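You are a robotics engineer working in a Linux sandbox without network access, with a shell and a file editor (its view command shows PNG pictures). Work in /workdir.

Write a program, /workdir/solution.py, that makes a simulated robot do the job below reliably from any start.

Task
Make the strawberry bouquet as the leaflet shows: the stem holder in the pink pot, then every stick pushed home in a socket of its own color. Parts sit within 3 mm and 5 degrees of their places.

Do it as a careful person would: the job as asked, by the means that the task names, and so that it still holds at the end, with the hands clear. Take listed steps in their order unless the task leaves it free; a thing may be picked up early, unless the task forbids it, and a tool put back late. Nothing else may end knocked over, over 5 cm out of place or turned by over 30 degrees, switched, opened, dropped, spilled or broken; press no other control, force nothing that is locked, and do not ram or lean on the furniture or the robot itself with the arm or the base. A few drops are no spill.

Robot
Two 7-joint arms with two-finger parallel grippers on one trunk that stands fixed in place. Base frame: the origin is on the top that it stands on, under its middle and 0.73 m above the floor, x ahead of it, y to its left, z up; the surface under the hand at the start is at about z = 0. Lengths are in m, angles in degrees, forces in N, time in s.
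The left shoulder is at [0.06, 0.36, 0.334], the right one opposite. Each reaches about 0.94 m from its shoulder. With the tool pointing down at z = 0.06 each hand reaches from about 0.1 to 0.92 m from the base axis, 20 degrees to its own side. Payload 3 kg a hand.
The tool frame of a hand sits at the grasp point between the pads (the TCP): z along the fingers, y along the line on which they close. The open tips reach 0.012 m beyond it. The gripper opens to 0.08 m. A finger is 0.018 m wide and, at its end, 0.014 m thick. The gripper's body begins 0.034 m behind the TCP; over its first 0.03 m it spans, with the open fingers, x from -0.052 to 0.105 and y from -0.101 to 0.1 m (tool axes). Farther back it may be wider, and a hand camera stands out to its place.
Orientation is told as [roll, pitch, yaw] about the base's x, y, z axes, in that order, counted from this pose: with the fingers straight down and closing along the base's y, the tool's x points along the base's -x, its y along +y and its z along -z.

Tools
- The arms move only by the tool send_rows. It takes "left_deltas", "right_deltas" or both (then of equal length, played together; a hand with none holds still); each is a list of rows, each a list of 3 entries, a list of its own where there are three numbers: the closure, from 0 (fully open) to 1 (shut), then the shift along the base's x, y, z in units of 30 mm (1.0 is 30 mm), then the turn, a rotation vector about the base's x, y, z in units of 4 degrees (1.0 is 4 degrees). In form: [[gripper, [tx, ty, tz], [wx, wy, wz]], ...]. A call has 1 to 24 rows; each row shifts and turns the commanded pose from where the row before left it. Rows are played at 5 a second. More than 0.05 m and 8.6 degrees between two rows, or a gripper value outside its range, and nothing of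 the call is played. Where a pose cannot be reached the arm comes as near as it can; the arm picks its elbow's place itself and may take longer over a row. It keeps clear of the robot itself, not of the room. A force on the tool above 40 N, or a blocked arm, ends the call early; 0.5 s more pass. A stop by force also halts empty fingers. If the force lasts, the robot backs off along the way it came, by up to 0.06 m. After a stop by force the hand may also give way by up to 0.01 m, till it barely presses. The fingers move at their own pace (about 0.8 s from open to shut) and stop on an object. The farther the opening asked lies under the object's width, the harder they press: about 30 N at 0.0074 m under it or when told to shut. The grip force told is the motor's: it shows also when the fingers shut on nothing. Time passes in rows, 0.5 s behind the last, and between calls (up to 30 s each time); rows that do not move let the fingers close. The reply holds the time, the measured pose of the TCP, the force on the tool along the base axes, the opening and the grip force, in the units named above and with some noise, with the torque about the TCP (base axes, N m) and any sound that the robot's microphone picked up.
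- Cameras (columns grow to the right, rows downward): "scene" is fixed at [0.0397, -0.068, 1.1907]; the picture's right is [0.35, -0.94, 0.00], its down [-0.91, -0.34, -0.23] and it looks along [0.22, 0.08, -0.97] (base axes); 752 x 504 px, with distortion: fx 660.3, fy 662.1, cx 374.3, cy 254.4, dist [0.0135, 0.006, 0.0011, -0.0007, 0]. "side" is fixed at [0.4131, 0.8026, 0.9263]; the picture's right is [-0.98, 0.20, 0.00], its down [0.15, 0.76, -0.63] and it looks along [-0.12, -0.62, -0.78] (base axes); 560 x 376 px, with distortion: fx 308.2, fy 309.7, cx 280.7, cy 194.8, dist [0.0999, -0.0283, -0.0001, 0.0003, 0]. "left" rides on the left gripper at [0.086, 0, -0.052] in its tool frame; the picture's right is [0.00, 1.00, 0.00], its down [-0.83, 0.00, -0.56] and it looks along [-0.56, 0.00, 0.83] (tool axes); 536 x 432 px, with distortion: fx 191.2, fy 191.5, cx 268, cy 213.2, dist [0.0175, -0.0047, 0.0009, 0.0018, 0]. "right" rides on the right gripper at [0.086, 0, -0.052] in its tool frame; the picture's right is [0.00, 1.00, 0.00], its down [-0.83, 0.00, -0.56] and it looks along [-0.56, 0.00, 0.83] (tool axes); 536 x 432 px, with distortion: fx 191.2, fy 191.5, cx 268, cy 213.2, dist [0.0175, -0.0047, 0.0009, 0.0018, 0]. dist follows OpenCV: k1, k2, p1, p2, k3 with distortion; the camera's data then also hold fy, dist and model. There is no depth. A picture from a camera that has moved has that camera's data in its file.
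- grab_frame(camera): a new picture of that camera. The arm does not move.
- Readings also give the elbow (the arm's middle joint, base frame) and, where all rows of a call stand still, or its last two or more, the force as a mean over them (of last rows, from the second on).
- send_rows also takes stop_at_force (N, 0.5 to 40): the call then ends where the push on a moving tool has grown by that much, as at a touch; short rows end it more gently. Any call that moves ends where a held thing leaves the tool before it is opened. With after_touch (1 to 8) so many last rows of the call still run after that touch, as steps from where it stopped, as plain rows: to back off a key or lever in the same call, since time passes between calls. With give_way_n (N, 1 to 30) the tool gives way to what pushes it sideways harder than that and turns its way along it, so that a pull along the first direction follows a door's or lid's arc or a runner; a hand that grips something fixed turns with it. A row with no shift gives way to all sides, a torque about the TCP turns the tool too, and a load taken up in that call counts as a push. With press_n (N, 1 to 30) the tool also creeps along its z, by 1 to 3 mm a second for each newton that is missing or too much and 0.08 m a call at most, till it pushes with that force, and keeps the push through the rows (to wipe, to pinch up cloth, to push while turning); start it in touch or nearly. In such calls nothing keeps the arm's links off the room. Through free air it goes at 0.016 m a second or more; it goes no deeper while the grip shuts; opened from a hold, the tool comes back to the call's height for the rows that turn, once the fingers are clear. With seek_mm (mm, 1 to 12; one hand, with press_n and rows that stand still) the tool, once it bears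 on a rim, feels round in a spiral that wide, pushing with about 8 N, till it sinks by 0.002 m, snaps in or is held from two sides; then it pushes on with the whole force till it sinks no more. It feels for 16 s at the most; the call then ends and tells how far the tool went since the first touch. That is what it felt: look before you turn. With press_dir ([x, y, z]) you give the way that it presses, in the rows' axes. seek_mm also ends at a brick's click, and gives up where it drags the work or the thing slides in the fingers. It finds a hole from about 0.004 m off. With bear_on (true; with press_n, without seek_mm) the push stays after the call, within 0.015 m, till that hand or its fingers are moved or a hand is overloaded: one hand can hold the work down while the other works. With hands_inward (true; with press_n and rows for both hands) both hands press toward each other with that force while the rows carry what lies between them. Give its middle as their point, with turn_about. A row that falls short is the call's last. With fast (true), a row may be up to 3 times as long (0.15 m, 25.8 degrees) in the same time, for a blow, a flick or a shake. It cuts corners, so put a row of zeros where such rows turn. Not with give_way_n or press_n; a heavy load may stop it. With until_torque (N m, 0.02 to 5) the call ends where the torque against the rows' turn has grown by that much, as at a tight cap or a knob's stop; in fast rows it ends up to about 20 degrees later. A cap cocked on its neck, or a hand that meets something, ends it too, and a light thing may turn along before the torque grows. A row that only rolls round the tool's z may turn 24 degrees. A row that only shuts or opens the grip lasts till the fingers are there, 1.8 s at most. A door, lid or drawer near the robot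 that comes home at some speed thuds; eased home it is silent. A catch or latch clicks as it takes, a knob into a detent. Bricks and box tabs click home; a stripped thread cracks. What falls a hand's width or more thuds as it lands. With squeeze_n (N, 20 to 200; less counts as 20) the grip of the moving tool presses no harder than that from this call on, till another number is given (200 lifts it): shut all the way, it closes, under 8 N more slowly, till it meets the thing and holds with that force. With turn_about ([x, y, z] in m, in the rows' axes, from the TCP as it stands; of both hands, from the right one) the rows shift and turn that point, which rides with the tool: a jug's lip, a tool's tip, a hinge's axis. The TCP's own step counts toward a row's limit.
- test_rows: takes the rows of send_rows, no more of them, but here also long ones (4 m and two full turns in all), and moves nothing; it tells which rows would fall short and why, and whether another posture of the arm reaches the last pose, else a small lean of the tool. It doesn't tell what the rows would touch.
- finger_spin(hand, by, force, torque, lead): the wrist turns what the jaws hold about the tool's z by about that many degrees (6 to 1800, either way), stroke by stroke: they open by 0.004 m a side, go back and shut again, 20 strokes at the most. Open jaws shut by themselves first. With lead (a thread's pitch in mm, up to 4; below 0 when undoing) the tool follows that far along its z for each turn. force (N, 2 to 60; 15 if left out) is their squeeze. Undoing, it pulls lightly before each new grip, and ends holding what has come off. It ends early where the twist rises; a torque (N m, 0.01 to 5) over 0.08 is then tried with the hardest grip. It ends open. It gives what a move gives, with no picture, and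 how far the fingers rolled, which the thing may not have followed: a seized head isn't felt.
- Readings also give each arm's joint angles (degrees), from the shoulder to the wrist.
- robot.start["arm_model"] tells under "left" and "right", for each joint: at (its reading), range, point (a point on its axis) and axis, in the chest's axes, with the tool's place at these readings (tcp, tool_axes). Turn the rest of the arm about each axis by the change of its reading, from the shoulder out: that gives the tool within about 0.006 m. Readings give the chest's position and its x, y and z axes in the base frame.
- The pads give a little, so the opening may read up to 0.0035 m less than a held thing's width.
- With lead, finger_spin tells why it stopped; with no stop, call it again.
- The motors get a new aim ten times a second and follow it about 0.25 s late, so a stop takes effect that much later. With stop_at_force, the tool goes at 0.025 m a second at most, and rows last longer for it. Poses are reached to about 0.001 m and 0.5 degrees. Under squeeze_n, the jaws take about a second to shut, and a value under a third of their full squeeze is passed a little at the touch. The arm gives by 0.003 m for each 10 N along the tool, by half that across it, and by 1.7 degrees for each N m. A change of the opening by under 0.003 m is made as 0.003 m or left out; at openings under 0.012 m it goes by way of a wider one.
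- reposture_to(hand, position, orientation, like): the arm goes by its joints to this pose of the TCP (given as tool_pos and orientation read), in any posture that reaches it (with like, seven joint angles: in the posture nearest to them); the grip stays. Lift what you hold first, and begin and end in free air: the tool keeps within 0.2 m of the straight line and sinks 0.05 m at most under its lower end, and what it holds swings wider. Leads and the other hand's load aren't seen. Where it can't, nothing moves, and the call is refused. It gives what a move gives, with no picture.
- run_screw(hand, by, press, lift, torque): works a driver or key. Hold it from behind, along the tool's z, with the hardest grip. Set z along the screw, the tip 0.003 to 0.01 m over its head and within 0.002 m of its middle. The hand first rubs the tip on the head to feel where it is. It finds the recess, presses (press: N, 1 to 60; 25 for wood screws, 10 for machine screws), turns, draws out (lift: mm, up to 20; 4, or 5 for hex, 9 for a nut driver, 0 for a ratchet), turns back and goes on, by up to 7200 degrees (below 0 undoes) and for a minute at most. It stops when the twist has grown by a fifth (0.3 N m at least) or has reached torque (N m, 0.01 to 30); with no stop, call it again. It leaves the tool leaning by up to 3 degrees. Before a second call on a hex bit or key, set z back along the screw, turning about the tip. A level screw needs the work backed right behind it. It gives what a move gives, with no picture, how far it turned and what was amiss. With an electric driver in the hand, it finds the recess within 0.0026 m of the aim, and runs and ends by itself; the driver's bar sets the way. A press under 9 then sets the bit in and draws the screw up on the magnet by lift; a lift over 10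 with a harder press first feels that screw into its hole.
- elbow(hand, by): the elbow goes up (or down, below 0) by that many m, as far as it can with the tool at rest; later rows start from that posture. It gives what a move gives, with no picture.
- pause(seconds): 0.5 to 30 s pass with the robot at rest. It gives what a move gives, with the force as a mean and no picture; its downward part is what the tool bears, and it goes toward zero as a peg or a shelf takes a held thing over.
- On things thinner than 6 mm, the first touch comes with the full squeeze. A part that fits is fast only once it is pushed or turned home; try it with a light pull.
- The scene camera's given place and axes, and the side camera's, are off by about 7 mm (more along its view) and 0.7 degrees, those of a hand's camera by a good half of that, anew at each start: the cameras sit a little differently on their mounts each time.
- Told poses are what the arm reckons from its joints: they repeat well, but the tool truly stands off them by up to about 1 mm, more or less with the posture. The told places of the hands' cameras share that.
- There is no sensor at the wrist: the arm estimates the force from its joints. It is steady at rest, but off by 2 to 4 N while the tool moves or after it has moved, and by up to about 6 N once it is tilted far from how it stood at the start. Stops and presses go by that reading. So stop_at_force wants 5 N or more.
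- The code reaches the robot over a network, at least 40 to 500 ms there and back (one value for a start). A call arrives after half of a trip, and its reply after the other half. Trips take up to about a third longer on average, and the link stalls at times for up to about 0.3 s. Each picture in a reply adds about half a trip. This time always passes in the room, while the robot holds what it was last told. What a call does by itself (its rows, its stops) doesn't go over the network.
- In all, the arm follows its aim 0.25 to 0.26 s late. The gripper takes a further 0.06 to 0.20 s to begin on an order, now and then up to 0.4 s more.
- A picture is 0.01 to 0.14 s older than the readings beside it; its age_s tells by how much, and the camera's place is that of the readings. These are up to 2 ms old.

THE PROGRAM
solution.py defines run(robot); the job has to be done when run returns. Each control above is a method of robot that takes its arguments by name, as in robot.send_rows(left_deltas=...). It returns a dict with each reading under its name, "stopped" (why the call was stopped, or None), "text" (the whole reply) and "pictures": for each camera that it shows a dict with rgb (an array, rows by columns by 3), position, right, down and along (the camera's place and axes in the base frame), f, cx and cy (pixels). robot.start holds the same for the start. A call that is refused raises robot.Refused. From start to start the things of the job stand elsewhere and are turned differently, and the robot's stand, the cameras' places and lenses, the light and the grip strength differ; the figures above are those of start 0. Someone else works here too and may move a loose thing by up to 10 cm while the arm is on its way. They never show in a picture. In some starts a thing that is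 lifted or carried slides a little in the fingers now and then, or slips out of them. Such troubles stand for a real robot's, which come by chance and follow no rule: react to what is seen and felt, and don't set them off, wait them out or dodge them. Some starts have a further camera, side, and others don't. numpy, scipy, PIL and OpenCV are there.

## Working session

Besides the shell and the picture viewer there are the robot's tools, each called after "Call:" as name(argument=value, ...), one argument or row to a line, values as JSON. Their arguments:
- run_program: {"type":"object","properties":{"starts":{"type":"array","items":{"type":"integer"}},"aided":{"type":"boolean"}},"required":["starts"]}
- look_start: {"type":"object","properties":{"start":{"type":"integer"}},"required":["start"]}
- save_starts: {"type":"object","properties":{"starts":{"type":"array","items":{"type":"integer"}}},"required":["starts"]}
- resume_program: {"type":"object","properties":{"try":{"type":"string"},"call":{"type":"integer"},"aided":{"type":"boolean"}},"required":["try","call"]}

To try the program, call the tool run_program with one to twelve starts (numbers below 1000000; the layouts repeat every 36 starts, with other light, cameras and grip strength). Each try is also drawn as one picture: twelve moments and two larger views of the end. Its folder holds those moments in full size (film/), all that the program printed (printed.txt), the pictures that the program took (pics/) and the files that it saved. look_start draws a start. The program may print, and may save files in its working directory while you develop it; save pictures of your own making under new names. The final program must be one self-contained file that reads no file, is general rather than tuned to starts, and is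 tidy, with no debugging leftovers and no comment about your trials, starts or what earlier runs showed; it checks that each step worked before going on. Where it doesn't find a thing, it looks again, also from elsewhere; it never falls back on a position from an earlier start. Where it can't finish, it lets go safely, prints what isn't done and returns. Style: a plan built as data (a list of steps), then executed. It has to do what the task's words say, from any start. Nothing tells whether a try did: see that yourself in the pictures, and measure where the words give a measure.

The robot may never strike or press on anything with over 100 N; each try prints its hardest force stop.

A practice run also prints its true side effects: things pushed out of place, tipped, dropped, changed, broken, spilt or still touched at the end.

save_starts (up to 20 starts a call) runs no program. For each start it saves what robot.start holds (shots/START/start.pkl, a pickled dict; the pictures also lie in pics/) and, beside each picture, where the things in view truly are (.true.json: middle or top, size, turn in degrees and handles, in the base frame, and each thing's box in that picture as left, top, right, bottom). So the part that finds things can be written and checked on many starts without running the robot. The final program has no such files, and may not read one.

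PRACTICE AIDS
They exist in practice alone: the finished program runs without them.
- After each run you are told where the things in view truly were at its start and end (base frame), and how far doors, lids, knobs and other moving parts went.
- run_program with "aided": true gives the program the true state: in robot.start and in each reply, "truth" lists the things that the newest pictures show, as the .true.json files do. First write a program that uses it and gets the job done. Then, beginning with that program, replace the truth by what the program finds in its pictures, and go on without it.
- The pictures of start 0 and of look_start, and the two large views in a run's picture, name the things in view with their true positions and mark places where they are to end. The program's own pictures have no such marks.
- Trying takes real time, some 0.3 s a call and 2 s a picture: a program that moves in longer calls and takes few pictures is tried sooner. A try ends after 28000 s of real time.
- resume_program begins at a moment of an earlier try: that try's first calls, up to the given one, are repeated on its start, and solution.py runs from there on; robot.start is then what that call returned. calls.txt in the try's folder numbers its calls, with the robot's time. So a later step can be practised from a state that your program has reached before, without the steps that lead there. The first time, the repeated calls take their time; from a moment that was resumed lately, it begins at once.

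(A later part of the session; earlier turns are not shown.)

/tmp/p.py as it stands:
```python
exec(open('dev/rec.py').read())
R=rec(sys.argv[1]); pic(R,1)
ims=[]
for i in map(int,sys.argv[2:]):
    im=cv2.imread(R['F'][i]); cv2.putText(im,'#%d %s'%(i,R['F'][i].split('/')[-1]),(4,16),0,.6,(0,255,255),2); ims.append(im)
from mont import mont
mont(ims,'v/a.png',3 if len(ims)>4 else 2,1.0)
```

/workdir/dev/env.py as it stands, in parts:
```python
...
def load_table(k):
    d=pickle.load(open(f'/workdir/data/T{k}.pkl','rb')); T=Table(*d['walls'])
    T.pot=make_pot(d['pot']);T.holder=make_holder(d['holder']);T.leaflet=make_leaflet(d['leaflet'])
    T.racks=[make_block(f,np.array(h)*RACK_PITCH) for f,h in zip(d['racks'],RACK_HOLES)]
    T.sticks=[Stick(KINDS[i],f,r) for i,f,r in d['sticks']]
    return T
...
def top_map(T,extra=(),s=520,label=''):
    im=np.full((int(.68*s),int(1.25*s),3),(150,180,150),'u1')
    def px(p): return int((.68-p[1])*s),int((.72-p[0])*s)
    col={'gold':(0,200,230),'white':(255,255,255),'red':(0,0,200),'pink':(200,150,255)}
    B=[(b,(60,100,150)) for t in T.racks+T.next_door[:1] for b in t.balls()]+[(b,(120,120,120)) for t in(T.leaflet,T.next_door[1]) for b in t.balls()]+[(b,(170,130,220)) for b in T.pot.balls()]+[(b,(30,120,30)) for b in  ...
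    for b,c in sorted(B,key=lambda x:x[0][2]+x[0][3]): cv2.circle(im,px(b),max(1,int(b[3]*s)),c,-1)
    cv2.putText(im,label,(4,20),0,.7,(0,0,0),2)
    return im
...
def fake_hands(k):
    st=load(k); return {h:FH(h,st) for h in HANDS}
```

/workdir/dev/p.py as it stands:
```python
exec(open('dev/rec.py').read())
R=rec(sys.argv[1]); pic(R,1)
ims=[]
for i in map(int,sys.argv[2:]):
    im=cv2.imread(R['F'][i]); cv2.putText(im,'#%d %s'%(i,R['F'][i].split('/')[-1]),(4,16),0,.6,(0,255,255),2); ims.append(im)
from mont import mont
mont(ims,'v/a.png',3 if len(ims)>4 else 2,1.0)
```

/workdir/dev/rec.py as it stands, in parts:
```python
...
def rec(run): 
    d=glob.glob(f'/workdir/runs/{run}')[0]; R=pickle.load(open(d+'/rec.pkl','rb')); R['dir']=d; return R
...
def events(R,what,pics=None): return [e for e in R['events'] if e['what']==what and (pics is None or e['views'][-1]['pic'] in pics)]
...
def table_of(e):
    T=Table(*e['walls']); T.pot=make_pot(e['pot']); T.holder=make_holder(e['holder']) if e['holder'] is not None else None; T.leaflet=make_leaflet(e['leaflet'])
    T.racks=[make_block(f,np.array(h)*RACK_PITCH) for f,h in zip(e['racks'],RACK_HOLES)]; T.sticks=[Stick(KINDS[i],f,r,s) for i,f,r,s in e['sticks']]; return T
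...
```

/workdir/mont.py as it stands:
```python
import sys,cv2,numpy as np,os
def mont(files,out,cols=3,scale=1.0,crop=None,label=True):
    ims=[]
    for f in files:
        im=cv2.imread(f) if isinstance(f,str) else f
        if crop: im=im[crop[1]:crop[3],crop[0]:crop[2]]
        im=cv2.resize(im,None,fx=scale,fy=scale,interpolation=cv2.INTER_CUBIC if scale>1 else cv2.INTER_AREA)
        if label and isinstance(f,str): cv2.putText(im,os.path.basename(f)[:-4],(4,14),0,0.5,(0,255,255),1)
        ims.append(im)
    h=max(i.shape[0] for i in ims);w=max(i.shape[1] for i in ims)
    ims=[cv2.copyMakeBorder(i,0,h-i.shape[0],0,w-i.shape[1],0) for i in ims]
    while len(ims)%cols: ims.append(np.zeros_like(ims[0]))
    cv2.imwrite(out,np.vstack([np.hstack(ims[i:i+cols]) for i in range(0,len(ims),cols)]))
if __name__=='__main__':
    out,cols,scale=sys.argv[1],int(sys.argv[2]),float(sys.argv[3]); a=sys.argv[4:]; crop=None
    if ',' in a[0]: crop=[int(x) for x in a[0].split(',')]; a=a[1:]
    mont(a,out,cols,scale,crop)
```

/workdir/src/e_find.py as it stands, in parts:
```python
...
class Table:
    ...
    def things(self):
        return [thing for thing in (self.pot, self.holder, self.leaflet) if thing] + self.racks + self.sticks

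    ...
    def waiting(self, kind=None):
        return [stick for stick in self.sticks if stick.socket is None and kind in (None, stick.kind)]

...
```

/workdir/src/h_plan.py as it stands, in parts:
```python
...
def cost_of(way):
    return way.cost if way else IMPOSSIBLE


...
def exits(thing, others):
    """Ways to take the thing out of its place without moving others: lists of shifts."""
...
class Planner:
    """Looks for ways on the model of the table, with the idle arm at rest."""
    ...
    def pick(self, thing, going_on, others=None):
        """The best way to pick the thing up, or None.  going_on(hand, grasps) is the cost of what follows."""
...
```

View /workdir/v/a.png

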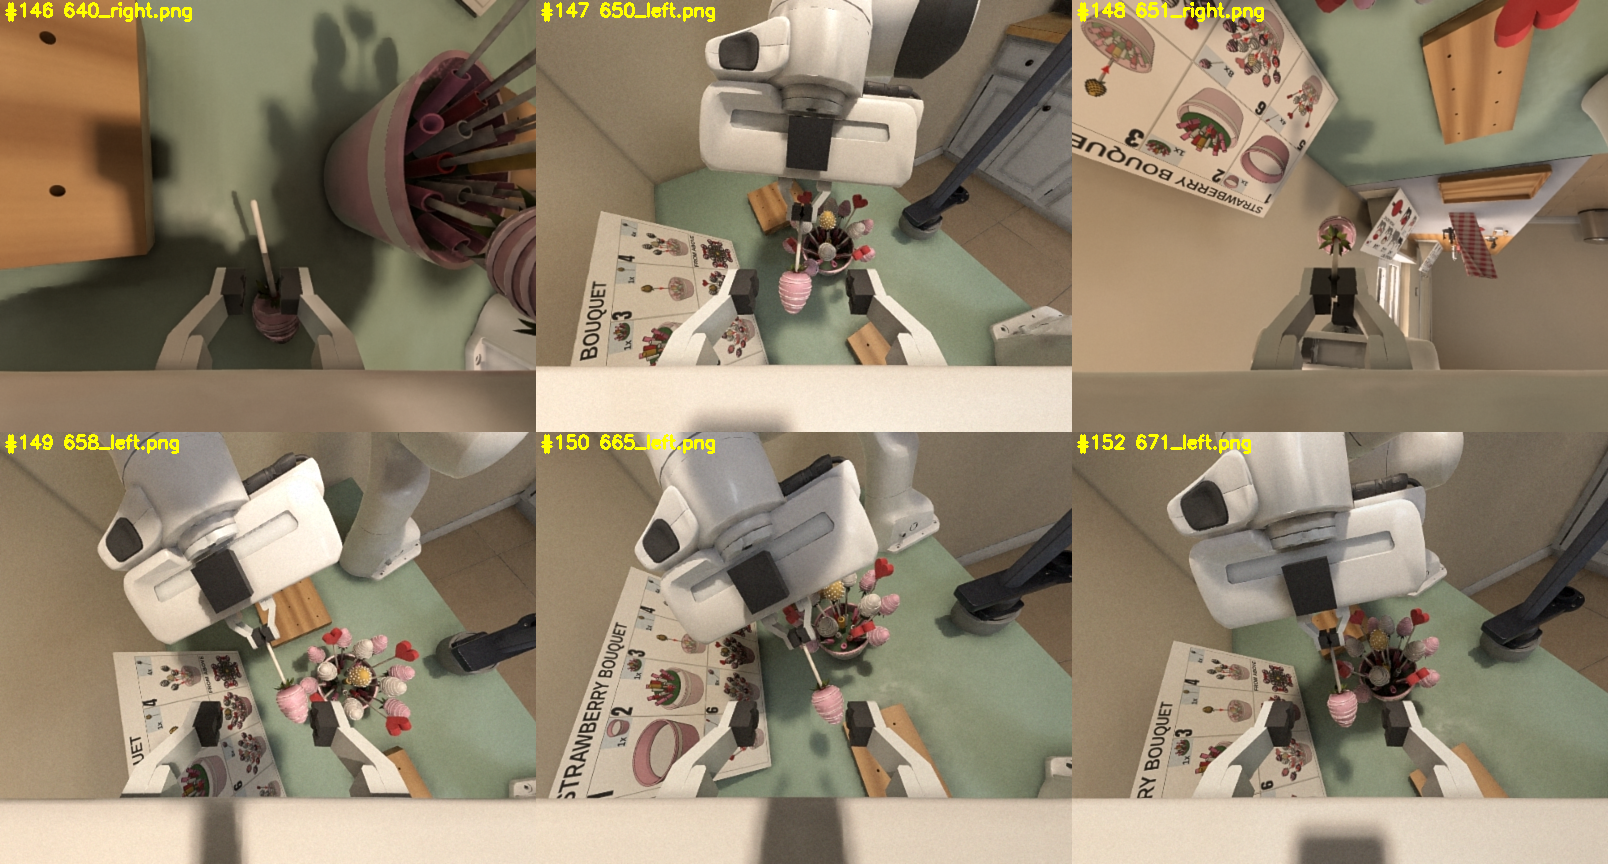

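```bash
cd /workdir; cat dev/env.py | sed -n 8,80p | cut -c1-220; sed -n 1,119p src/f_motion.py; sed -n 88,125p runs/018_start65/log.txt | cut -c1-150
```

```text
    hv=s.head_votes; n=len(s.table.sticks); last={}
    def rec_(g): v=hv(g); last.update(zip(g,v)); return v
    s.head_votes=rec_; _tb(s,guesses,needed,*a); del s.head_votes
    for x in s.table.sticks[n:]: x.score=last[x]*(1 if x.standing else np.sqrt(support(x,nearest_views(s.views,x.position)).prod()))
    s.table.rest=getattr(s.table,'rest',[])+[(needed,max([v for x,v in last.items() if x not in s.table.sticks and x.standing and all(norm(x.position-f.position)>.018 for f in s.table.sticks)],default=0))]
StickSearch.take_best=_take_best
def survey_views(k):
    st,out=pickle.load(open(f'/workdir/data/{k}.pkl','rb'))
    cams={h:Camera() for h in('left','right','scene','side')}; V=[]
    arms={h:Arm(h,st) for h in HANDS}
    E={h:(camera_frame(st['pictures'][h])-pose(st[h+'_tool_pos'],Rotation.from_euler('xyz',st[h+'_orientation'],degrees=True).as_matrix()@TOOL_DOWN)@CAMERA_MOUNT)[:3,3] for h in HANDS}
    for h,p,r in out:
        v=View(p,cams[h]); v.rgb=cv2.undistort(p['rgb'],v.lens,p['dist']); v.name=h
        if h in HANDS: v.told=shifted(v.told,-E[h])
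        if h in HANDS:
            v.hide_gripper(v.told@invert(CAMERA_MOUNT),r[h+'_opening'])
            for a in arms.values():
                b=a.balls(np.array(r[a.name+'_joint angles'])*DEG*a.sense,.08)
                v.paint_balls(v.open,b if a.name!=h else b[:15])
            v.paint_balls(v.open,POLE)
        V.append(v)
    return st,[v for v in V if v.name in HANDS],cams,[v for v in V if v.name not in HANDS]
def draw(v,things,scale=2,reach=2,gain=1.3):
    im=cv2.resize(np.clip(v.rgb[...,::-1]*gain*(.6+.4*v.open[...,None]),0,255).astype('u1'),None,fx=scale,fy=scale,interpolation=cv2.INTER_CUBIC)
    for t in things:
        S=sight(v,t,reach);P,N,o,tr=[np.concatenate([getattr(x,a) for x in S]) for a in('points','normals','offsets','trust')]; px=v.project(place(t.frame,P))[0]
        for p,n,oo,x in zip(px,N,o,tr):
            q=np.clip((p+.5)*scale-.5,-999,9999).round().astype(int)
            cv2.circle(im,(int(q[0]),int(q[1])),1 if scale>1.5 else 0,(0,255,0) if x>.5 and abs(oo)<1 else (0,255,255) if x>.5 else (255,60,0),-1)
    return im
def load_table(k):
    d=pickle.load(open(f'/workdir/data/T{k}.pkl','rb')); T=Table(*d['walls'])
    T.pot=make_pot(d['pot']);T.holder=make_holder(d['holder']);T.leaflet=make_leaflet(d['leaflet'])
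    T.racks=[make_block(f,np.array(h)*RACK_PITCH) for f,h in zip(d['racks'],RACK_HOLES)]
    T.sticks=[Stick(KINDS[i],f,r) for i,f,r in d['sticks']]
    return T
class Full:
    def __init__(s,n=9): s.n=n
    def planted(s,kind): return s.n
def top_map(T,extra=(),s=520,label=''):
    im=np.full((int(.68*s),int(1.25*s),3),(150,180,150),'u1')
    def px(p): return int((.68-p[1])*s),int((.72-p[0])*s)
    col={'gold':(0,200,230),'white':(255,255,255),'red':(0,0,200),'pink':(200,150,255)}
    B=[(b,(60,100,150)) for t in T.racks+T.next_door[:1] for b in t.balls()]+[(b,(120,120,120)) for t in(T.leaflet,T.next_door[1]) for b in t.balls()]+[(b,(170,130,220)) for b in T.pot.balls()]+[(b,(30,120,30)) for b in 
    for b,c in sorted(B,key=lambda x:x[0][2]+x[0][3]): cv2.circle(im,px(b),max(1,int(b[3]*s)),c,-1)
    cv2.putText(im,label,(4,20),0,.7,(0,0,0),2)
    return im
from lib0 import load
class FH:
    def __init__(s,name,st): s.name=name; s.arm=Arm(name,st); s.posture=rest_posture(s.arm); s.held=None; s.opening=.08
def fake_hands(k):
    st=load(k); return {h:FH(h,st) for h in HANDS}
# ---------------------------------------------------------------------------- keeping clear

POLE = np.vstack([balls(np.linspace([0, 0, 0.1], [-0.17, 0, 0.8], 24), 0.028),
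                  balls(np.linspace([-0.08, 0, 0.065], [0.06, 0, 0.065], 8), 0.042), balls([0, 0, 0.02], 0.055)])
LINK_MARGIN = 12 * MM


class Clearance:
    """Tells how clear one arm, with what it holds, stays of the table's things and the other arm."""

    def __init__(self, arm, table, things, opening, other_arm, held=None):
        self.arm, self.table, self.opening, self.held = arm, table, opening, held
        self.things = things
        self.other_arm, self.bulky = other_arm, np.vstack([POLE, other_arm])
        self.tree = cKDTree(things[:, :3])

    def near(self, points, reach):
        low, high = points.reshape(-1, 3).min(0) - reach, points.reshape(-1, 3).max(0) + reach
        things = np.vstack([self.things, self.bulky])
        return things[((things[:, :3] > low - things[:, 3:]) & (things[:, :3] < high + things[:, 3:])).all(1)]

    def to_things(self, some):
        distance, index = self.tree.query(some[..., :3], k=2, distance_upper_bound=some[..., 3].max() + 0.07)
        radius = np.append(self.things[:, 3], 0)[index]
        return np.minimum((distance - radius).min(-1) - some[..., 3], 0.05).min(-1)

    def to_points(self, points):
        return self.to_things(np.concatenate([points, 0 * points[..., :1]], -1))

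    def hand(self, tools, opening, way_in=0.0, shut_to=None):
        """Gaps of the fingers and of the gripper's body."""
        corners = place(tools, both_fingers(FINGER_CORNERS, opening)), place(tools, BODY_CORNERS)
        gaps = hand_gaps(tools, opening, self.near(np.concatenate(corners, 1), 0.04 + way_in), way_in, shut_to)
        return [np.minimum(gap, self.table.fixed_gap(points).min(1)) for gap, points in zip(gaps, corners)]

    def load(self, tools):
        """Gap of the held thing."""
        if self.held is None:
            return np.ones(len(tools))
        held = place_balls(tools, self.held)
        fixed = (self.table.fixed_gap(held[..., :3]) - held[..., 3]).min(-1)
        return np.minimum(np.minimum(self.to_things(held), ball_gap(held, self.bulky)), fixed)

    def links(self, postures):
        """Gap of the arm's links, less the margin that they need."""
        frames = self.arm.frames(postures)
        links = self.arm.link_balls(frames)
        moving = links[:, LINK_OF_BALL >= 2]
        hand = place_balls(frames[:, 7], BODY_BALLS[::2] if self.held is None
                           else np.vstack([BODY_BALLS[::2], self.held[::3]]))
        trunk = np.concatenate([links[:, LINK_OF_BALL <= 1], np.broadcast_to(self.arm.foot, (len(links), 3, 4))], 1)
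        return np.min([self.to_things(moving), ball_gap(moving, self.bulky), ball_gap(hand, self.other_arm),
                       (self.table.fixed_gap(moving[..., :3]) - moving[..., 3]).min(-1),
                       ball_gap(links[:, -9:], trunk) - 7 * MM, ball_gap(hand, trunk),
                       ball_gap(hand, links[:, 9:17])], 0) - LINK_MARGIN

    def free(self, postures):
        """The least of all gaps, for postures in free air."""
        tools = self.arm.tool(postures)
        return np.min([*self.hand(tools, self.opening), self.load(tools), self.links(postures) + LINK_MARGIN], 0)

    def postures_for(self, tools, near=None, step=8 * DEG, most=3):
        """Clear postures for the tool poses, a few for each: (index of the pose, posture, cost)."""
        index, postures = self.arm.solve(tools, step)
        cost = self.arm.strain(postures)
        if near is not None:
            cost = cost + 0.05 * ((postures - near) ** 2).sum(1)
        order = np.lexsort((cost, index))
        index, postures, cost = index[order], postures[order], cost[order]
        rank = np.arange(len(index)) - np.searchsorted(index, index)
        keep = np.zeros(len(index), bool)
        for ranks in ((0, 2, 4), range(6, 16, 2), range(16, 60, 2)):
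            enough = np.bincount(index[keep], minlength=len(tools)) >= most
            tried = np.nonzero(np.isin(rank, ranks) & ~enough[index])[0]
            if len(tried):
                gap = self.links(postures[tried])
                keep[tried] = gap > 0
                cost[tried] += np.exp(-np.maximum(gap, 0) / 0.01)
        return index[keep], postures[keep], cost[keep]

    def route(self, start, goal):
        """Waypoints, the goal last, between which the joints can move evenly; None if none are found."""
        ends = np.array([start, goal])
        end_gaps = self.free(ends)

        def passable(a, b):
            coarse = np.linspace(a, b, 5)
            postures = np.linspace(b, a, int(self.arm.apart(coarse[1:], coarse[:-1]).sum() / 0.015) + 2, endpoint=False)
            for some in (postures[::5], postures):
                away = self.arm.apart(some[:, None], ends)
                needed = (end_gaps - 0.2 * np.abs(end_gaps) - MM + 6 * margin * away).min(1)
                if (self.free(some) < np.minimum(needed, margin)).any():
                    return False
            return True

        for margin, attempts in ((0.022, 120), (0.012, 300), (0.006, 500)):
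            path = [start, goal] if passable(start, goal) else self.search(ends, passable, attempts)
            if path:
                short = [0]
                while short[-1] < len(path) - 1:
                    short.append(next(j for j in range(len(path) - 1, short[-1], -1)
                                      if j == short[-1] + 1 or passable(path[short[-1]], path[j])))
                return [path[j] for j in short[1:]]
        return None

    def search(self, ends, passable, attempts):
        """Grows paths from both ends, first by straight moves of the hand and then at random, until two meet."""
        paths, outward = [[[end]] for end in ends], np.sign(self.arm.shoulder[1])
        low, high = self.arm.low + np.array([6, 6, 6, 56, 6, 6, 6]) * DEG, self.arm.high - 6 * DEG
        escapes = [(side, self.arm.follow(ends[side], shifted(self.arm.tool(ends[side]), np.array(shift)), step=0.03))
                   for shift in ((0, 0, 0.06), (0, 0, 0.13), (0.06, 0, 0.1), (0.15, 0, 0.12), (0.1, 0.1 * outward, 0.1))
                   for side in (0, 1)]
        aims = [(side, trail[-1]) for side, trail in escapes if trail is not None] + [(0, rest_posture(self.arm))]
        for attempt in range(attempts):
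            if attempt < len(aims):
                side, aim = aims[attempt]
            else:
                side = attempt % 2
                aim = paths[side][RANDOM.integers(len(paths[side]))][-1]
358     shut 11.8 of 11.4
372     hold#46 was 0.41 ev 0.65 [.56,.83,.82] at [0.6,1.1,5.8] tip [27.5,0.8,145.2] true ? dtip [0.9,0.8,-0.9] TIP
372   INSERT left 5 cost 0.0 call 184
375     hold#47 was 0.63 ev 0.67 [.63,.75,.77] dtip [1.9,0.1,-0.3] 
375     see#47 pot  ev 0.65 [] d [-1.3,-0.1,0.2] 0deg err [-0.6,-0.2,0.2]
375     see#47 holder  ev 0.40 [] d [0.0,0.3,0.2] 0deg err [-0.4,-0.9,-0.2]
378     hold#48 was 0.63 ev 0.67 [.63,.75,.78] dtip [2.1,0.3,-0.3] 
378     see#48 pot  ev 0.71 [] d [-1.3,-0.3,-0.1] 0deg err [-0.6,-0.4,-0.1]
378     see#48 holder  ev 0.45 [] d [0.1,0.5,0.3] 0deg err [-0.4,-0.7,-0.3]
378     off [-0.2,0.3,4.8] ang 0.2
382     touch short 8.3
387     stands#49 True ev 0.83 [.91,.67,.93] lean 2.1 roll 1.3 true ?
Setback: the next thing is out of reach.
446 SURVEY pics 50-63 sticks 17 loose 7 planted 6 seated True
Setback: the next thing is out of reach.
512 SURVEY pics 64-77 sticks 17 loose 7 planted 6 seated True
Setback: the next thing is out of reach.
579 SURVEY pics 78-91 sticks 17 loose 7 planted 6 seated True
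Setback: the next thing is out of reach.
643 SURVEY pics 92-105 sticks 17 loose 7 planted 6 seated True
Setback: the next thing is out of reach.
711 SURVEY pics 106-119 sticks 17 loose 7 planted 6 seated True
Setback: the next thing is out of reach.
779 SURVEY pics 120-133 sticks 17 loose 7 planted 6 seated True
779   PICK right red [.483,-.158,.011] set [64,89,78,12,8,0,6] cost 8.0 exit 2 call 428
797     see#134 red  ev 0.76 [.71,.86,.77] d [-0.4,0.3,-0.1] 1deg true ?
800     see#135 red  ev 0.70 [.64,.81,.76] d [0.1,-0.4,-0.4] 0deg true ?
803     touch short 1.4
805     shut 2.6 of 4.0
820     see#136 red  ev 0.78 [.77,.82,.89] d [0.8,-0.6,0.4] 2deg true ?
820   TAKE left red [.345,-.07,.392] set [0,30,0,0,4,0,8] cost 1.5 exit None call 443
826     shut 11.8 of 11.4
835     hold#137 was 0.55 ev 0.67 [.57,.87,.74] at [0.1,0.3,5.9] tip [72.1,0.5,128.3] true ? dtip [0.3,0.5,-1.8] TIP
835   INSERT left 5 cost 0.1 call 450
843     hold#138 was 0.49 ev 0.45 [.46,.44,.86] dtip [2.7,-0.1,-1.4] 
843     see#138 pot  ev 0.67 [] d [1.7,0.7,-0.3] 0deg err [1.5,0.7,-0.3]
843     see#138 holder  ev 0.49 [] d [-0.2,-0.4,0.2] 0deg err [0.3,0.1,-1.0]
846     hold#139 was 0.48 ev 0.48 [.57,.29,.76] dtip [4.4,-1.0,-2.3] 
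```

```bash
cd /workdir; cat > dev/savetab.py <<'E'
exec(open('dev/rec.py').read())
for d in sorted(glob.glob('runs/*/rec.pkl')):
    run=d.split('/')[1]; k=int(run.split('start')[1])%36
    if os.path.exists(f'data/T{k}.pkl'): continue
    S=events(rec(run),'survey')
    if S and len(S[0]['sticks'])==17:
        e=S[0]; pickle.dump(dict(walls=e['walls'],pot=e['pot'],holder=e['holder'],leaflet=e['leaflet'],racks=e['racks'],sticks=[x[:3] for x in e['sticks']]),open(f'data/T{k}.pkl','wb')); print('saved',k,run)
E
python3 dev/savetab.py; cat > /tmp/m.py <<'E'
exec(open('dev/env.py').read())
mont([top_map(load_table(int(k)),label=k,s=600) for k in sys.argv[1:]],'v/a.png',2)
E
cp /tmp/m.py dev/maps.py; python3 dev/maps.py 29 22 28 5; cat dev/t_seq.py | cut -c1-250; cat dev/par.sh
```

```text
saved 26 018_start62
saved 28 018_start64
saved 29 018_start65
exec(open('/workdir/dev/env.py').read())
# plays the whole plan on the fitted models, with perfect execution
def desc(w): return '%s%s%d(%.1f)'%(w.hand.name[0],'H' if w.grasp.on_head else 'S',round(w.grasp.settings[1]/DEG),w.cost)
class Dry(Job):
    def __init__(s,k):
        s.table=load_table(k); s.hands=fake_hands(k); s.shunned=[]; s.out=[]; s.route_fail=0; s.views={}
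    def survey(s): pass
    def clearance(s,hand,things=None):
        o=s.other(hand); b=o.arm.balls(o.posture,o.opening)
        if o.held: b=np.vstack([b,place_balls(o.arm.tool(o.posture),o.held.balls())])
        return Clearance(hand.arm,s.table,s.table.obstacles() if things is None else things,hand.opening,b,hand.held and hand.held.balls())
    def travel(s,hand,posture,things=None):
        if np.abs(hand.posture-posture).max()<.01: return
        r=s.clearance(hand,things).route(hand.posture,posture)
        if r is None: s.out.append('NOROUTE')
        elif len(r)>3: s.out.append('~%d'%len(r))
        hand.posture=posture
    def go(s,hand,*goals):
        t=hand.arm.follow(hand.posture,*goals)
        if t is None: s.out.append('NOFOLLOW'); i,q=hand.arm.solve(goals[-1]); hand.posture=q[np.argmin(norm(q-hand.posture))]
        else: hand.posture=t[-1]
    def take(s,w,thing):
        w.hand.held=Stick(thing.kind,invert(w.grasp.tool)) if thing.kind else make_holder(invert(w.grasp.tool)); w.hand.opening=float(w.grasp.width)
    def pick(s,w):
        s.park(s.other(w.hand)); w.hand.opening=min(w.hand.opening,float(w.grasp.opening)); s.travel(w.hand,w.posture); s.go(w.hand,w.tool,*shifted(w.tool,np.array(w.exit)))
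        s.take(w,w.thing); s.table.remove(w.thing); s.out.append('| '+(w.thing.kind.colour[0] if w.thing.kind else 'holder')+':'+desc(w)+'*'*(len(w.exit)>1))
    def hand_over(s,giver,going_on):
        ws=s.planner.hand_over(giver,going_on)
        if not ws: raise Setback('no meeting')
        t=s.other(giver); s.park(t); s.travel(giver,ws[0].posture); s.travel(t,ws[1].posture); s.go(t,ws[1].tool); s.take(ws[1],giver.held); giver.held=None; giver.opening+=.014
        s.go(giver,backed(ws[0].tool)); s.park(giver); s.out.append('>'+desc(ws[1]))
    def insert(s,w):
        h=w.hand; s.park(s.other(h)); out=s.table.home(w.socket)[:3,2]; hi=s.farther(h,w.posture,out*.03); s.travel(h,w.posture if hi is None else hi); s.go(h,w.tool,backed(w.tool,BACK_OFF))
        s.table.sticks.append(Stick(h.held.kind,w.tool@h.held.frame,socket=w.socket)); h.held=None; h.opening+=.01; s.out.append('%d(%.1f)%s'%(w.socket,w.cost,'_'*(hi is None))); return True
    def measure_hold(s,h): pass
    def unload(s,h):
        w=s.planner.lay_down(h)
        if not w and h.held.kind: s.hand_over(h,for_laying_down); h=s.other(h); w=s.planner.lay_down(h)
        if not w: raise Setback('NOLAY')
        s.park(s.other(h))
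        s.travel(h,w.posture); s.table.sticks.append(Stick(h.held.kind,w.tool@h.held.frame)); s.out.append('LAY%s(%.1f)'%(np.round(w.tool[:2,3],2),w.cost)); h.held=None; return True
    def seat_holder(s):
        h=s.fetch(lambda:[s.table.holder],anyhow); sh=s.planner.pot_shift(); w=s.planner.seat(h,sh); s.travel(h,w.posture); s.table.pot.frame=shifted(s.table.pot.frame,sh); s.sh=sh
        s.table.holder=make_holder(shifted(w.tool@h.held.frame,sh)); h.held=None
if __name__=='__main__':
  for k in map(int,sys.argv[1:]):
    j=Dry(k); t=time.time()
    for step in PLAN:
        try:
            if step.due(j.table): step.carry_out(j)
        except Setback as e:
            j.out.append('!!! '+str(e))
            for h in j.hands.values(): h.held=None
        except Exception as e: import traceback; print(k,traceback.format_exc()[-500:]); break
    import re
    open(f'/tmp/seq{k}.txt','w').write(' '.join(j.out)); o=' '.join(j.out); c=[float(x) for x in re.findall(r'\((-?[\d.]+)\)',o)]
    print(k,'%.0fs'%(time.time()-t),'shift',(j.sh[:2]*1e3).round(),'handovers',o.count('>'),'lays',o.count('LAY'),'noroute',o.count('NOROUTE'),'nofollow',o.count('NOFOLLOW'),'worst',sorted(c)[-3:],[x for x in j.out if '!!!' in x],flush=True)
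# par.sh script ks... : runs script over the ks on two cores
export OMP_NUM_THREADS=1; cd /workdir; S=$1; shift; printf '%s\n' "$@" | xargs -P2 -I{} python3 $S {} 2>&1
```

View /workdir/v/a.png

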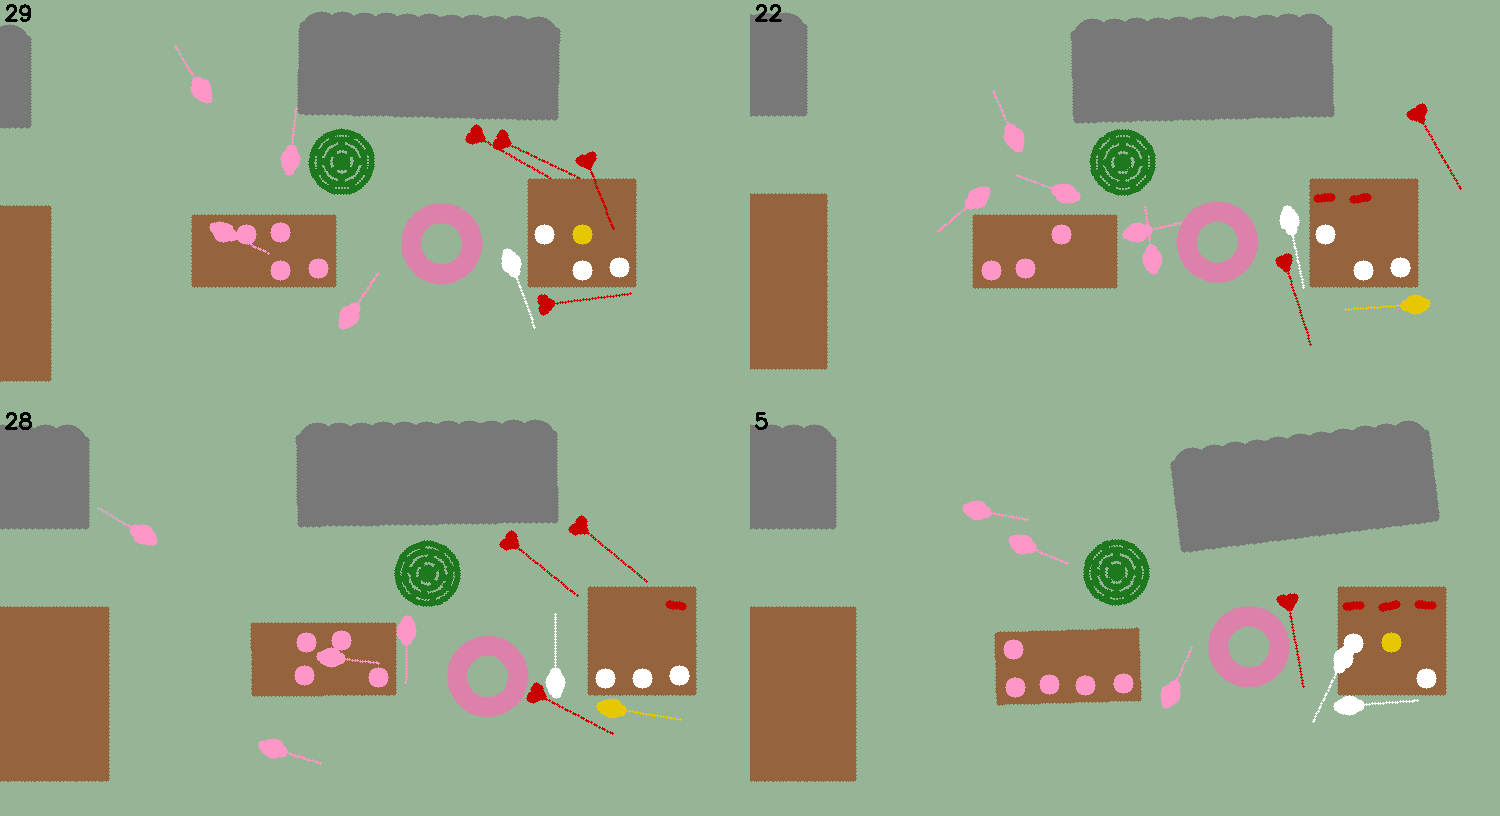

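```bash
cd /workdir; cp -r src backup/src_ctx9
cat > /tmp/t.py <<'E'
exec(open('dev/rec.py').read())
R=rec('018_start65'); S=events(R,'survey')
for e in S[1:4]:
    T=table_of(e); P=Planner(T,fake_hands(29),[])
    for s in T.waiting(KINDS[2]):
        out=[]
        for i in range(4):
            t=time.time(); w=P.pick(s,anyhow); out.append('%.1f'%cost_of(w))
        print(s.position,s.tip,out,'%.1fs'%(time.time()-t), len(exits(s,[o for o in T.things() if o is not s])), w and (w.grasp.settings/GRASP_UNITS).round())
E
python3 /tmp/t.py; sed -n 1,172p src/b_arm.py | grep -n "def hand_gaps" -A32
```

```text
[ 0.483 -0.158  0.01 ] [ 0.422 -0.286  0.005] ['100.0', '100.0', '100.0', '100.0'] 0.5s 4 None
[ 0.492 -0.114  0.008] [ 0.422 -0.237  0.003] ['100.0', '100.0', '100.0', '100.0'] 0.1s 0 None
[ 0.212 -0.231  0.007] [ 0.23  -0.371  0.009] ['100.0', '100.0', '100.0', '100.0'] 0.4s 4 None
[ 0.484 -0.158  0.01 ] [ 0.422 -0.286  0.004] ['100.0', '100.0', '100.0', '100.0'] 0.5s 4 None
[ 0.493 -0.114  0.007] [ 0.422 -0.237  0.003] ['100.0', '100.0', '100.0', '100.0'] 0.1s 0 None
[ 0.212 -0.23   0.007] [ 0.23  -0.371  0.008] ['100.0', '100.0', '100.0', '100.0'] 0.4s 4 None
[ 0.483 -0.158  0.01 ] [ 0.422 -0.286  0.004] ['100.0', '100.0', '100.0', '100.0'] 0.5s 4 None
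[ 0.492 -0.114  0.007] [ 0.422 -0.237  0.003] ['100.0', '100.0', '100.0', '100.0'] 0.1s 0 None
[ 0.211 -0.23   0.008] [ 0.229 -0.371  0.007] ['100.0', '100.0', '100.0', '100.0'] 0.4s 4 None
45:def hand_gaps(tools, opening, things, way_in=0.0, shut_to=None):
46-    """Least distance of the fingers and of the body from the balls, for each tool pose.
47-
48-    way_in adds the room swept while coming in along the tool's z, shut_to that swept by closing.
49-    """
50-    fingers, body = np.full((2, len(tools)), 0.04)
51-    outer, inner = (np.broadcast_to(gap, len(tools)).astype(np.float32) / 2
52-                    for gap in (opening, opening if shut_to is None else shut_to))
53-    chunk = max(1, 200000 // max(len(things), 1))
54-    for first in range(0, len(tools), chunk):
55-        local = place(invert(tools[first:first + chunk]), things[:, :3]).astype(np.float32)
56-        x, y, z = local[..., 0], np.abs(local[..., 1]), local[..., 2]
57-        reach = things[:, 3] + 0.04
58-        which, ball = np.nonzero((x > -0.053 - reach) & (x < 0.112 + reach) & (y < 0.103 + reach)
59-                                 & (z < 0.012 + reach) & (z > -0.165 - way_in - reach))
60-        x, y, z, which = x[which, ball], y[which, ball], z[which, ball], which + first
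61-        for out, boxes, low, high in ((fingers, FINGER_BOXES, inner[which], outer[which]), (body, BODY_BOXES, 0, 0)):
62-            gaps = np.min([box_gap(x, y, z, (x0, x1, y0 + low, y1 + high, z0 - way_in, z1))
63-                           for x0, x1, y0, y1, z0, z1 in boxes.tolist()], 0)
64-            np.minimum.at(out, which, gaps - things[ball, 3])
65-    return fingers, body
66-
67-
68-class Arm:
69-    """Kinematics of one arm.  Postures are in radians, with the same sense on both sides."""
70-
71-    def __init__(self, name, start):
72-        model = start["arm_model"][name]
73-        self.name = name
74-        self.sense = np.array([-1, 1, -1, 1, -1, 1, -1]) if name == "left" else np.ones(7)
75-        self.shoulder = np.array(model["point"][0]) + start["chest position"]
76-        self.low, self.high = np.sort(np.array(model["range"]) * DEG * self.sense[:, None], 1).T
77-        self.low[5] = max(self.low[5], -26 * DEG)  # bent back farther, the hand comes too near the forearm
```

```bash
cd /workdir; sed -n 1,44p src/b_arm.py; grep -n "^def \|^class \|^import\|^from" src/a_geom.py | cut -c1-150; grep -n "class Table" -A75 src/e_find.py src/d_view.py src/c_things.py | cut -d- -f3- | cut -c1-170 | head -90
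```

```text
# ---------------------------------------------------------------------------- the arms

TOOL_DOWN = np.diag([-1.0, 1.0, -1.0])
FULL_OPENING = 80 * MM
JOINT_OFFSETS = np.array([[0, 0, 0], [0, 0, 0], [0, 0, 0], [82.5, 0, 316], [-82.5, 0, 384],
                          [0, 0, 0], [-88, 0, 107], [0, 0, 100]]) * MM
# Balls (link, x, y, z, radius) that wrap the links of the right arm; the left is its mirror image.
LINK_BALLS = np.array([
    [0, 0, 0, -165, 62], [0, 0, -10, -110, 64], [0, 0, -35, -55, 64], [0, 0, -68, 0, 64],
    [1, 0, 20, 0, 64], [1, 0, 68, 0, 64], [1, 0, 35, 55, 64], [1, 0, 10, 110, 62], [1, 0, 0, 165, 60],
    [2, 0, 0, 220, 60], [2, 30, 15, 270, 62], [2, 82, 55, 316, 60],
    [3, 0, -55, 0, 60], [3, 0, 0, 0, 58], [3, -45, -20, 45, 62], [3, -82, 0, 95, 60],
    [4, 0, 0, -235, 58], [4, 0, 25, -185, 52], [4, 0, 60, -140, 42], [4, 0, 82, -95, 40],
    [4, 0, 88, -50, 44], [4, 0, 78, 0, 52], [4, 0, 30, 0, 56],
    [5, 0, -5, 0, 54], [5, -45, 0, -15, 54], [5, -88, 0, -35, 50], [5, -88, 0, 0, 50], [5, -88, 0, 35, 48]])
LINK_OF_BALL = LINK_BALLS[:, 0]
# Boxes of the gripper in the tool frame, mirrored in y: body, collar, block, camera, stalk, wrist.
BODY_BOXES = np.array([
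    [-21, 21, -103, 103, -125, -34], [-30, 30, -40, 40, -115, -70], [-53, -20, -19, 19, -87, -45],
    [74, 112, -15, 15, -86, -51], [20, 80, -6, 6, -103, -70], [-45, 45, -45, 45, -165, -111],
    [-26, 26, -95, 95, -163, -118]]) * MM
# Boxes of a finger, with y counted from its pad.
FINGER_BOXES = np.array([[-9, 9, 0, 14, -6, 12], [-10, 10, 1, 20, -18, -6], [-11, 11, 4, 27, -36, -18]]) * MM
BODY_CORNERS, FINGER_CORNERS = (np.vstack([grid(box[:2], box[2:4], box[4:]) for box in boxes])
                                for boxes in (BODY_BOXES, FINGER_BOXES))
BODY_BALLS = np.vstack([
    balls(grid([0], span(-84, 84, 28), [-54, -80, -106]), 25), balls([[-35, 0, -58], [-35, 0, -76]], 25),
    balls([94, 0, -68], 23), balls([[35, 0, -95], [50, 0, -88], [65, 0, -81]], 10),
    balls([0, 0, -138], 52), balls([[0, -68, -140], [0, 68, -140]], 30)]) * MM
FINGER_BALLS = np.array([[0, 7, 4, 11], [0, 10, -8, 11], [0, 16, -20, 12], [0, 17, -30, 12]]) * MM
# The camera's frame (right, down, along) in the tool frame, as built.
CAMERA_MOUNT = pose([0.0863, 0, -0.052], spin(1, -34 * DEG) @ spin(2, 90 * DEG))


def both_fingers(points, opening):
    """Points or balls of one finger, for both fingers at one or more openings."""
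    one = points + np.multiply.outer(opening, np.eye(points.shape[1])[1] / 2)[..., None, :]
    return np.concatenate([one, one * (1 - 2 * np.eye(points.shape[1])[1])], -2)


def hand_balls(opening):
    return np.vstack([BODY_BALLS, both_fingers(FINGER_BALLS, opening)])


7:import copy
8:import itertools
9:from contextlib import contextmanager, suppress
10:from dataclasses import dataclass, field, replace
11:from functools import cache, cached_property
13:import cv2
14:import numpy as np
15:from scipy import ndimage, optimize
16:from scipy.spatial import cKDTree
17:from scipy.spatial.transform import Rotation
27:class Setback(Exception):
31:class Detour(Setback):
35:class Slide(Detour):
42:def norm(v):
46:def unit(v):
51:def across(v, axis):
56:def angle_between(a, b):
60:def heading(azimuth, elevation=0.0):
65:def spin(axis, angle):
76:def turn_onto(a, b):
81:def pose(position=(0, 0, 0), axes=np.eye(3)):
88:def axes_from(z, x_hint=(0.6, 0.48, 0.64)):
94:def invert(frames):
99:def place(frames, points):
104:def shifted(frames, shift):
108:def twisted(frame, twist):
113:def offset(start, end):
118:def between(start, end, share):
123:def grid(*ranges):
128:def span(low, high, step):
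132:def balls(centres, radius):
138:def place_balls(frames, local):
143:def ball_gap(these, those):
151:def box_gap(x, y, z, box):
src/e_find.py:47:class Table:
    """What is known of the table: the walls to its right and front, and the things on it."""

    def __init__(self, right, left, front):
        self.right, self.left, self.front = right, left, front
        self.pot = self.holder = self.leaflet = None
        self.racks, self.sticks = [], []
        self.middle = np.array([front - 0.745, left - 0.583, 0])  # where the robot's base would stand in front of it
        # The next workplace, to the left, has a tray and a leaflet of its own.
        self.next_door = [make_block(pose([front - 0.505, left + 0.125, 0]), (0.29, 0.22)),
                          make_leaflet(pose([front - 0.228, left + 0.265, 0]))]

    def inside(self, points, margin=0.0):
        return (points[..., 1] > self.right + margin) & (points[..., 1] < self.left - margin) & (points[..., 0] < self.front - margin)

    def fixed_gap(self, points):
        return np.min([points[..., 2], points[..., 1] - self.right, self.front - points[..., 0]], 0)

    def things(self):
        return [thing for thing in (self.pot, self.holder, self.leaflet) if thing] + self.racks + self.sticks

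    def obstacles(self, *ignored):
        return np.vstack([thing.balls() for thing in self.things() + self.next_door if thing not in ignored])

    def unseen(self):
        """A roof over the room that things may take up wherever they stand."""
        foot = self.front - 0.275
        roof = grid(span(0.22, foot - 0.05, 0.02), span(self.right + 0.1, self.left, 0.02), [0.155])
        slope = grid(span(foot, self.front - 0.09, 0.015), span(self.right + 0.2, self.left - 0.2, 0.02), [0])
        bouquet = [stick.position + rings([(0.04, 0.01), (0.08, 0.01)], 16) for stick in self.sticks if stick.socket is not None]
        return balls(np.vstack([roof, slope + np.outer(slope[:, 0] - foot, 1.5 * EZ)] + bouquet), 0.01)

    @property
    def seated(self):
        return (self.holder is not None and norm((self.holder.position - self.pot.position)[:2]) < 8 * MM
                and abs(self.holder.position[2] - HOLDER_SEAT) < 3 * MM)

    def free_sockets(self, kind):
        taken = [stick.socket for stick in self.sticks]
        return [socket for socket, (wanted, _) in enumerate(SOCKETS) if wanted is kind and socket not in taken]

    def planted(self, kind):
        return kind.count - len(self.free_sockets(kind))

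    def waiting(self, kind=None):
        return [stick for stick in self.sticks if stick.socket is None and kind in (None, stick.kind)]

    def bouquet(self, kinds):
        """The sticks of these kinds as they will stand."""
        return [Stick(kind, self.home(socket), socket=socket) for socket, (kind, _) in enumerate(SOCKETS) if kind in kinds]

    def remove(self, thing):
        if thing is self.holder:
            self.holder = None
        else:
            self.sticks.remove(thing)

    def home(self, socket):
        return home_in(self.holder, socket)


def find_furniture(table, views):
    """The pot, the racks and the leaflet."""
    on_table = table.inside(FLOOR_PLAN)
    radius, height = POT_RIM
    score, frame = match(layer(views, height, ["pink"])[..., 0], lambda x, y: (
        band(x, y, radius - 10 * MM, radius), band(x, y, radius + 4 * MM, radius + 14 * MM)), 0.09, [0], on_table)
    if score < 0.12:
        raise Setback("the pot is not in sight")
    table.pot = make_pot(frame)

    wood = layer(views, RACK_HEIGHT, ["wood"])[..., 0]
    for holes in RACK_HOLES:
        def block(x, y):
            beyond = np.maximum(np.abs(x) - holes[0] * RACK_PITCH / 2, np.abs(y) - holes[1] * RACK_PITCH / 2)
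            return beyond < 0, (beyond > 0) & (beyond < 0.02)
```

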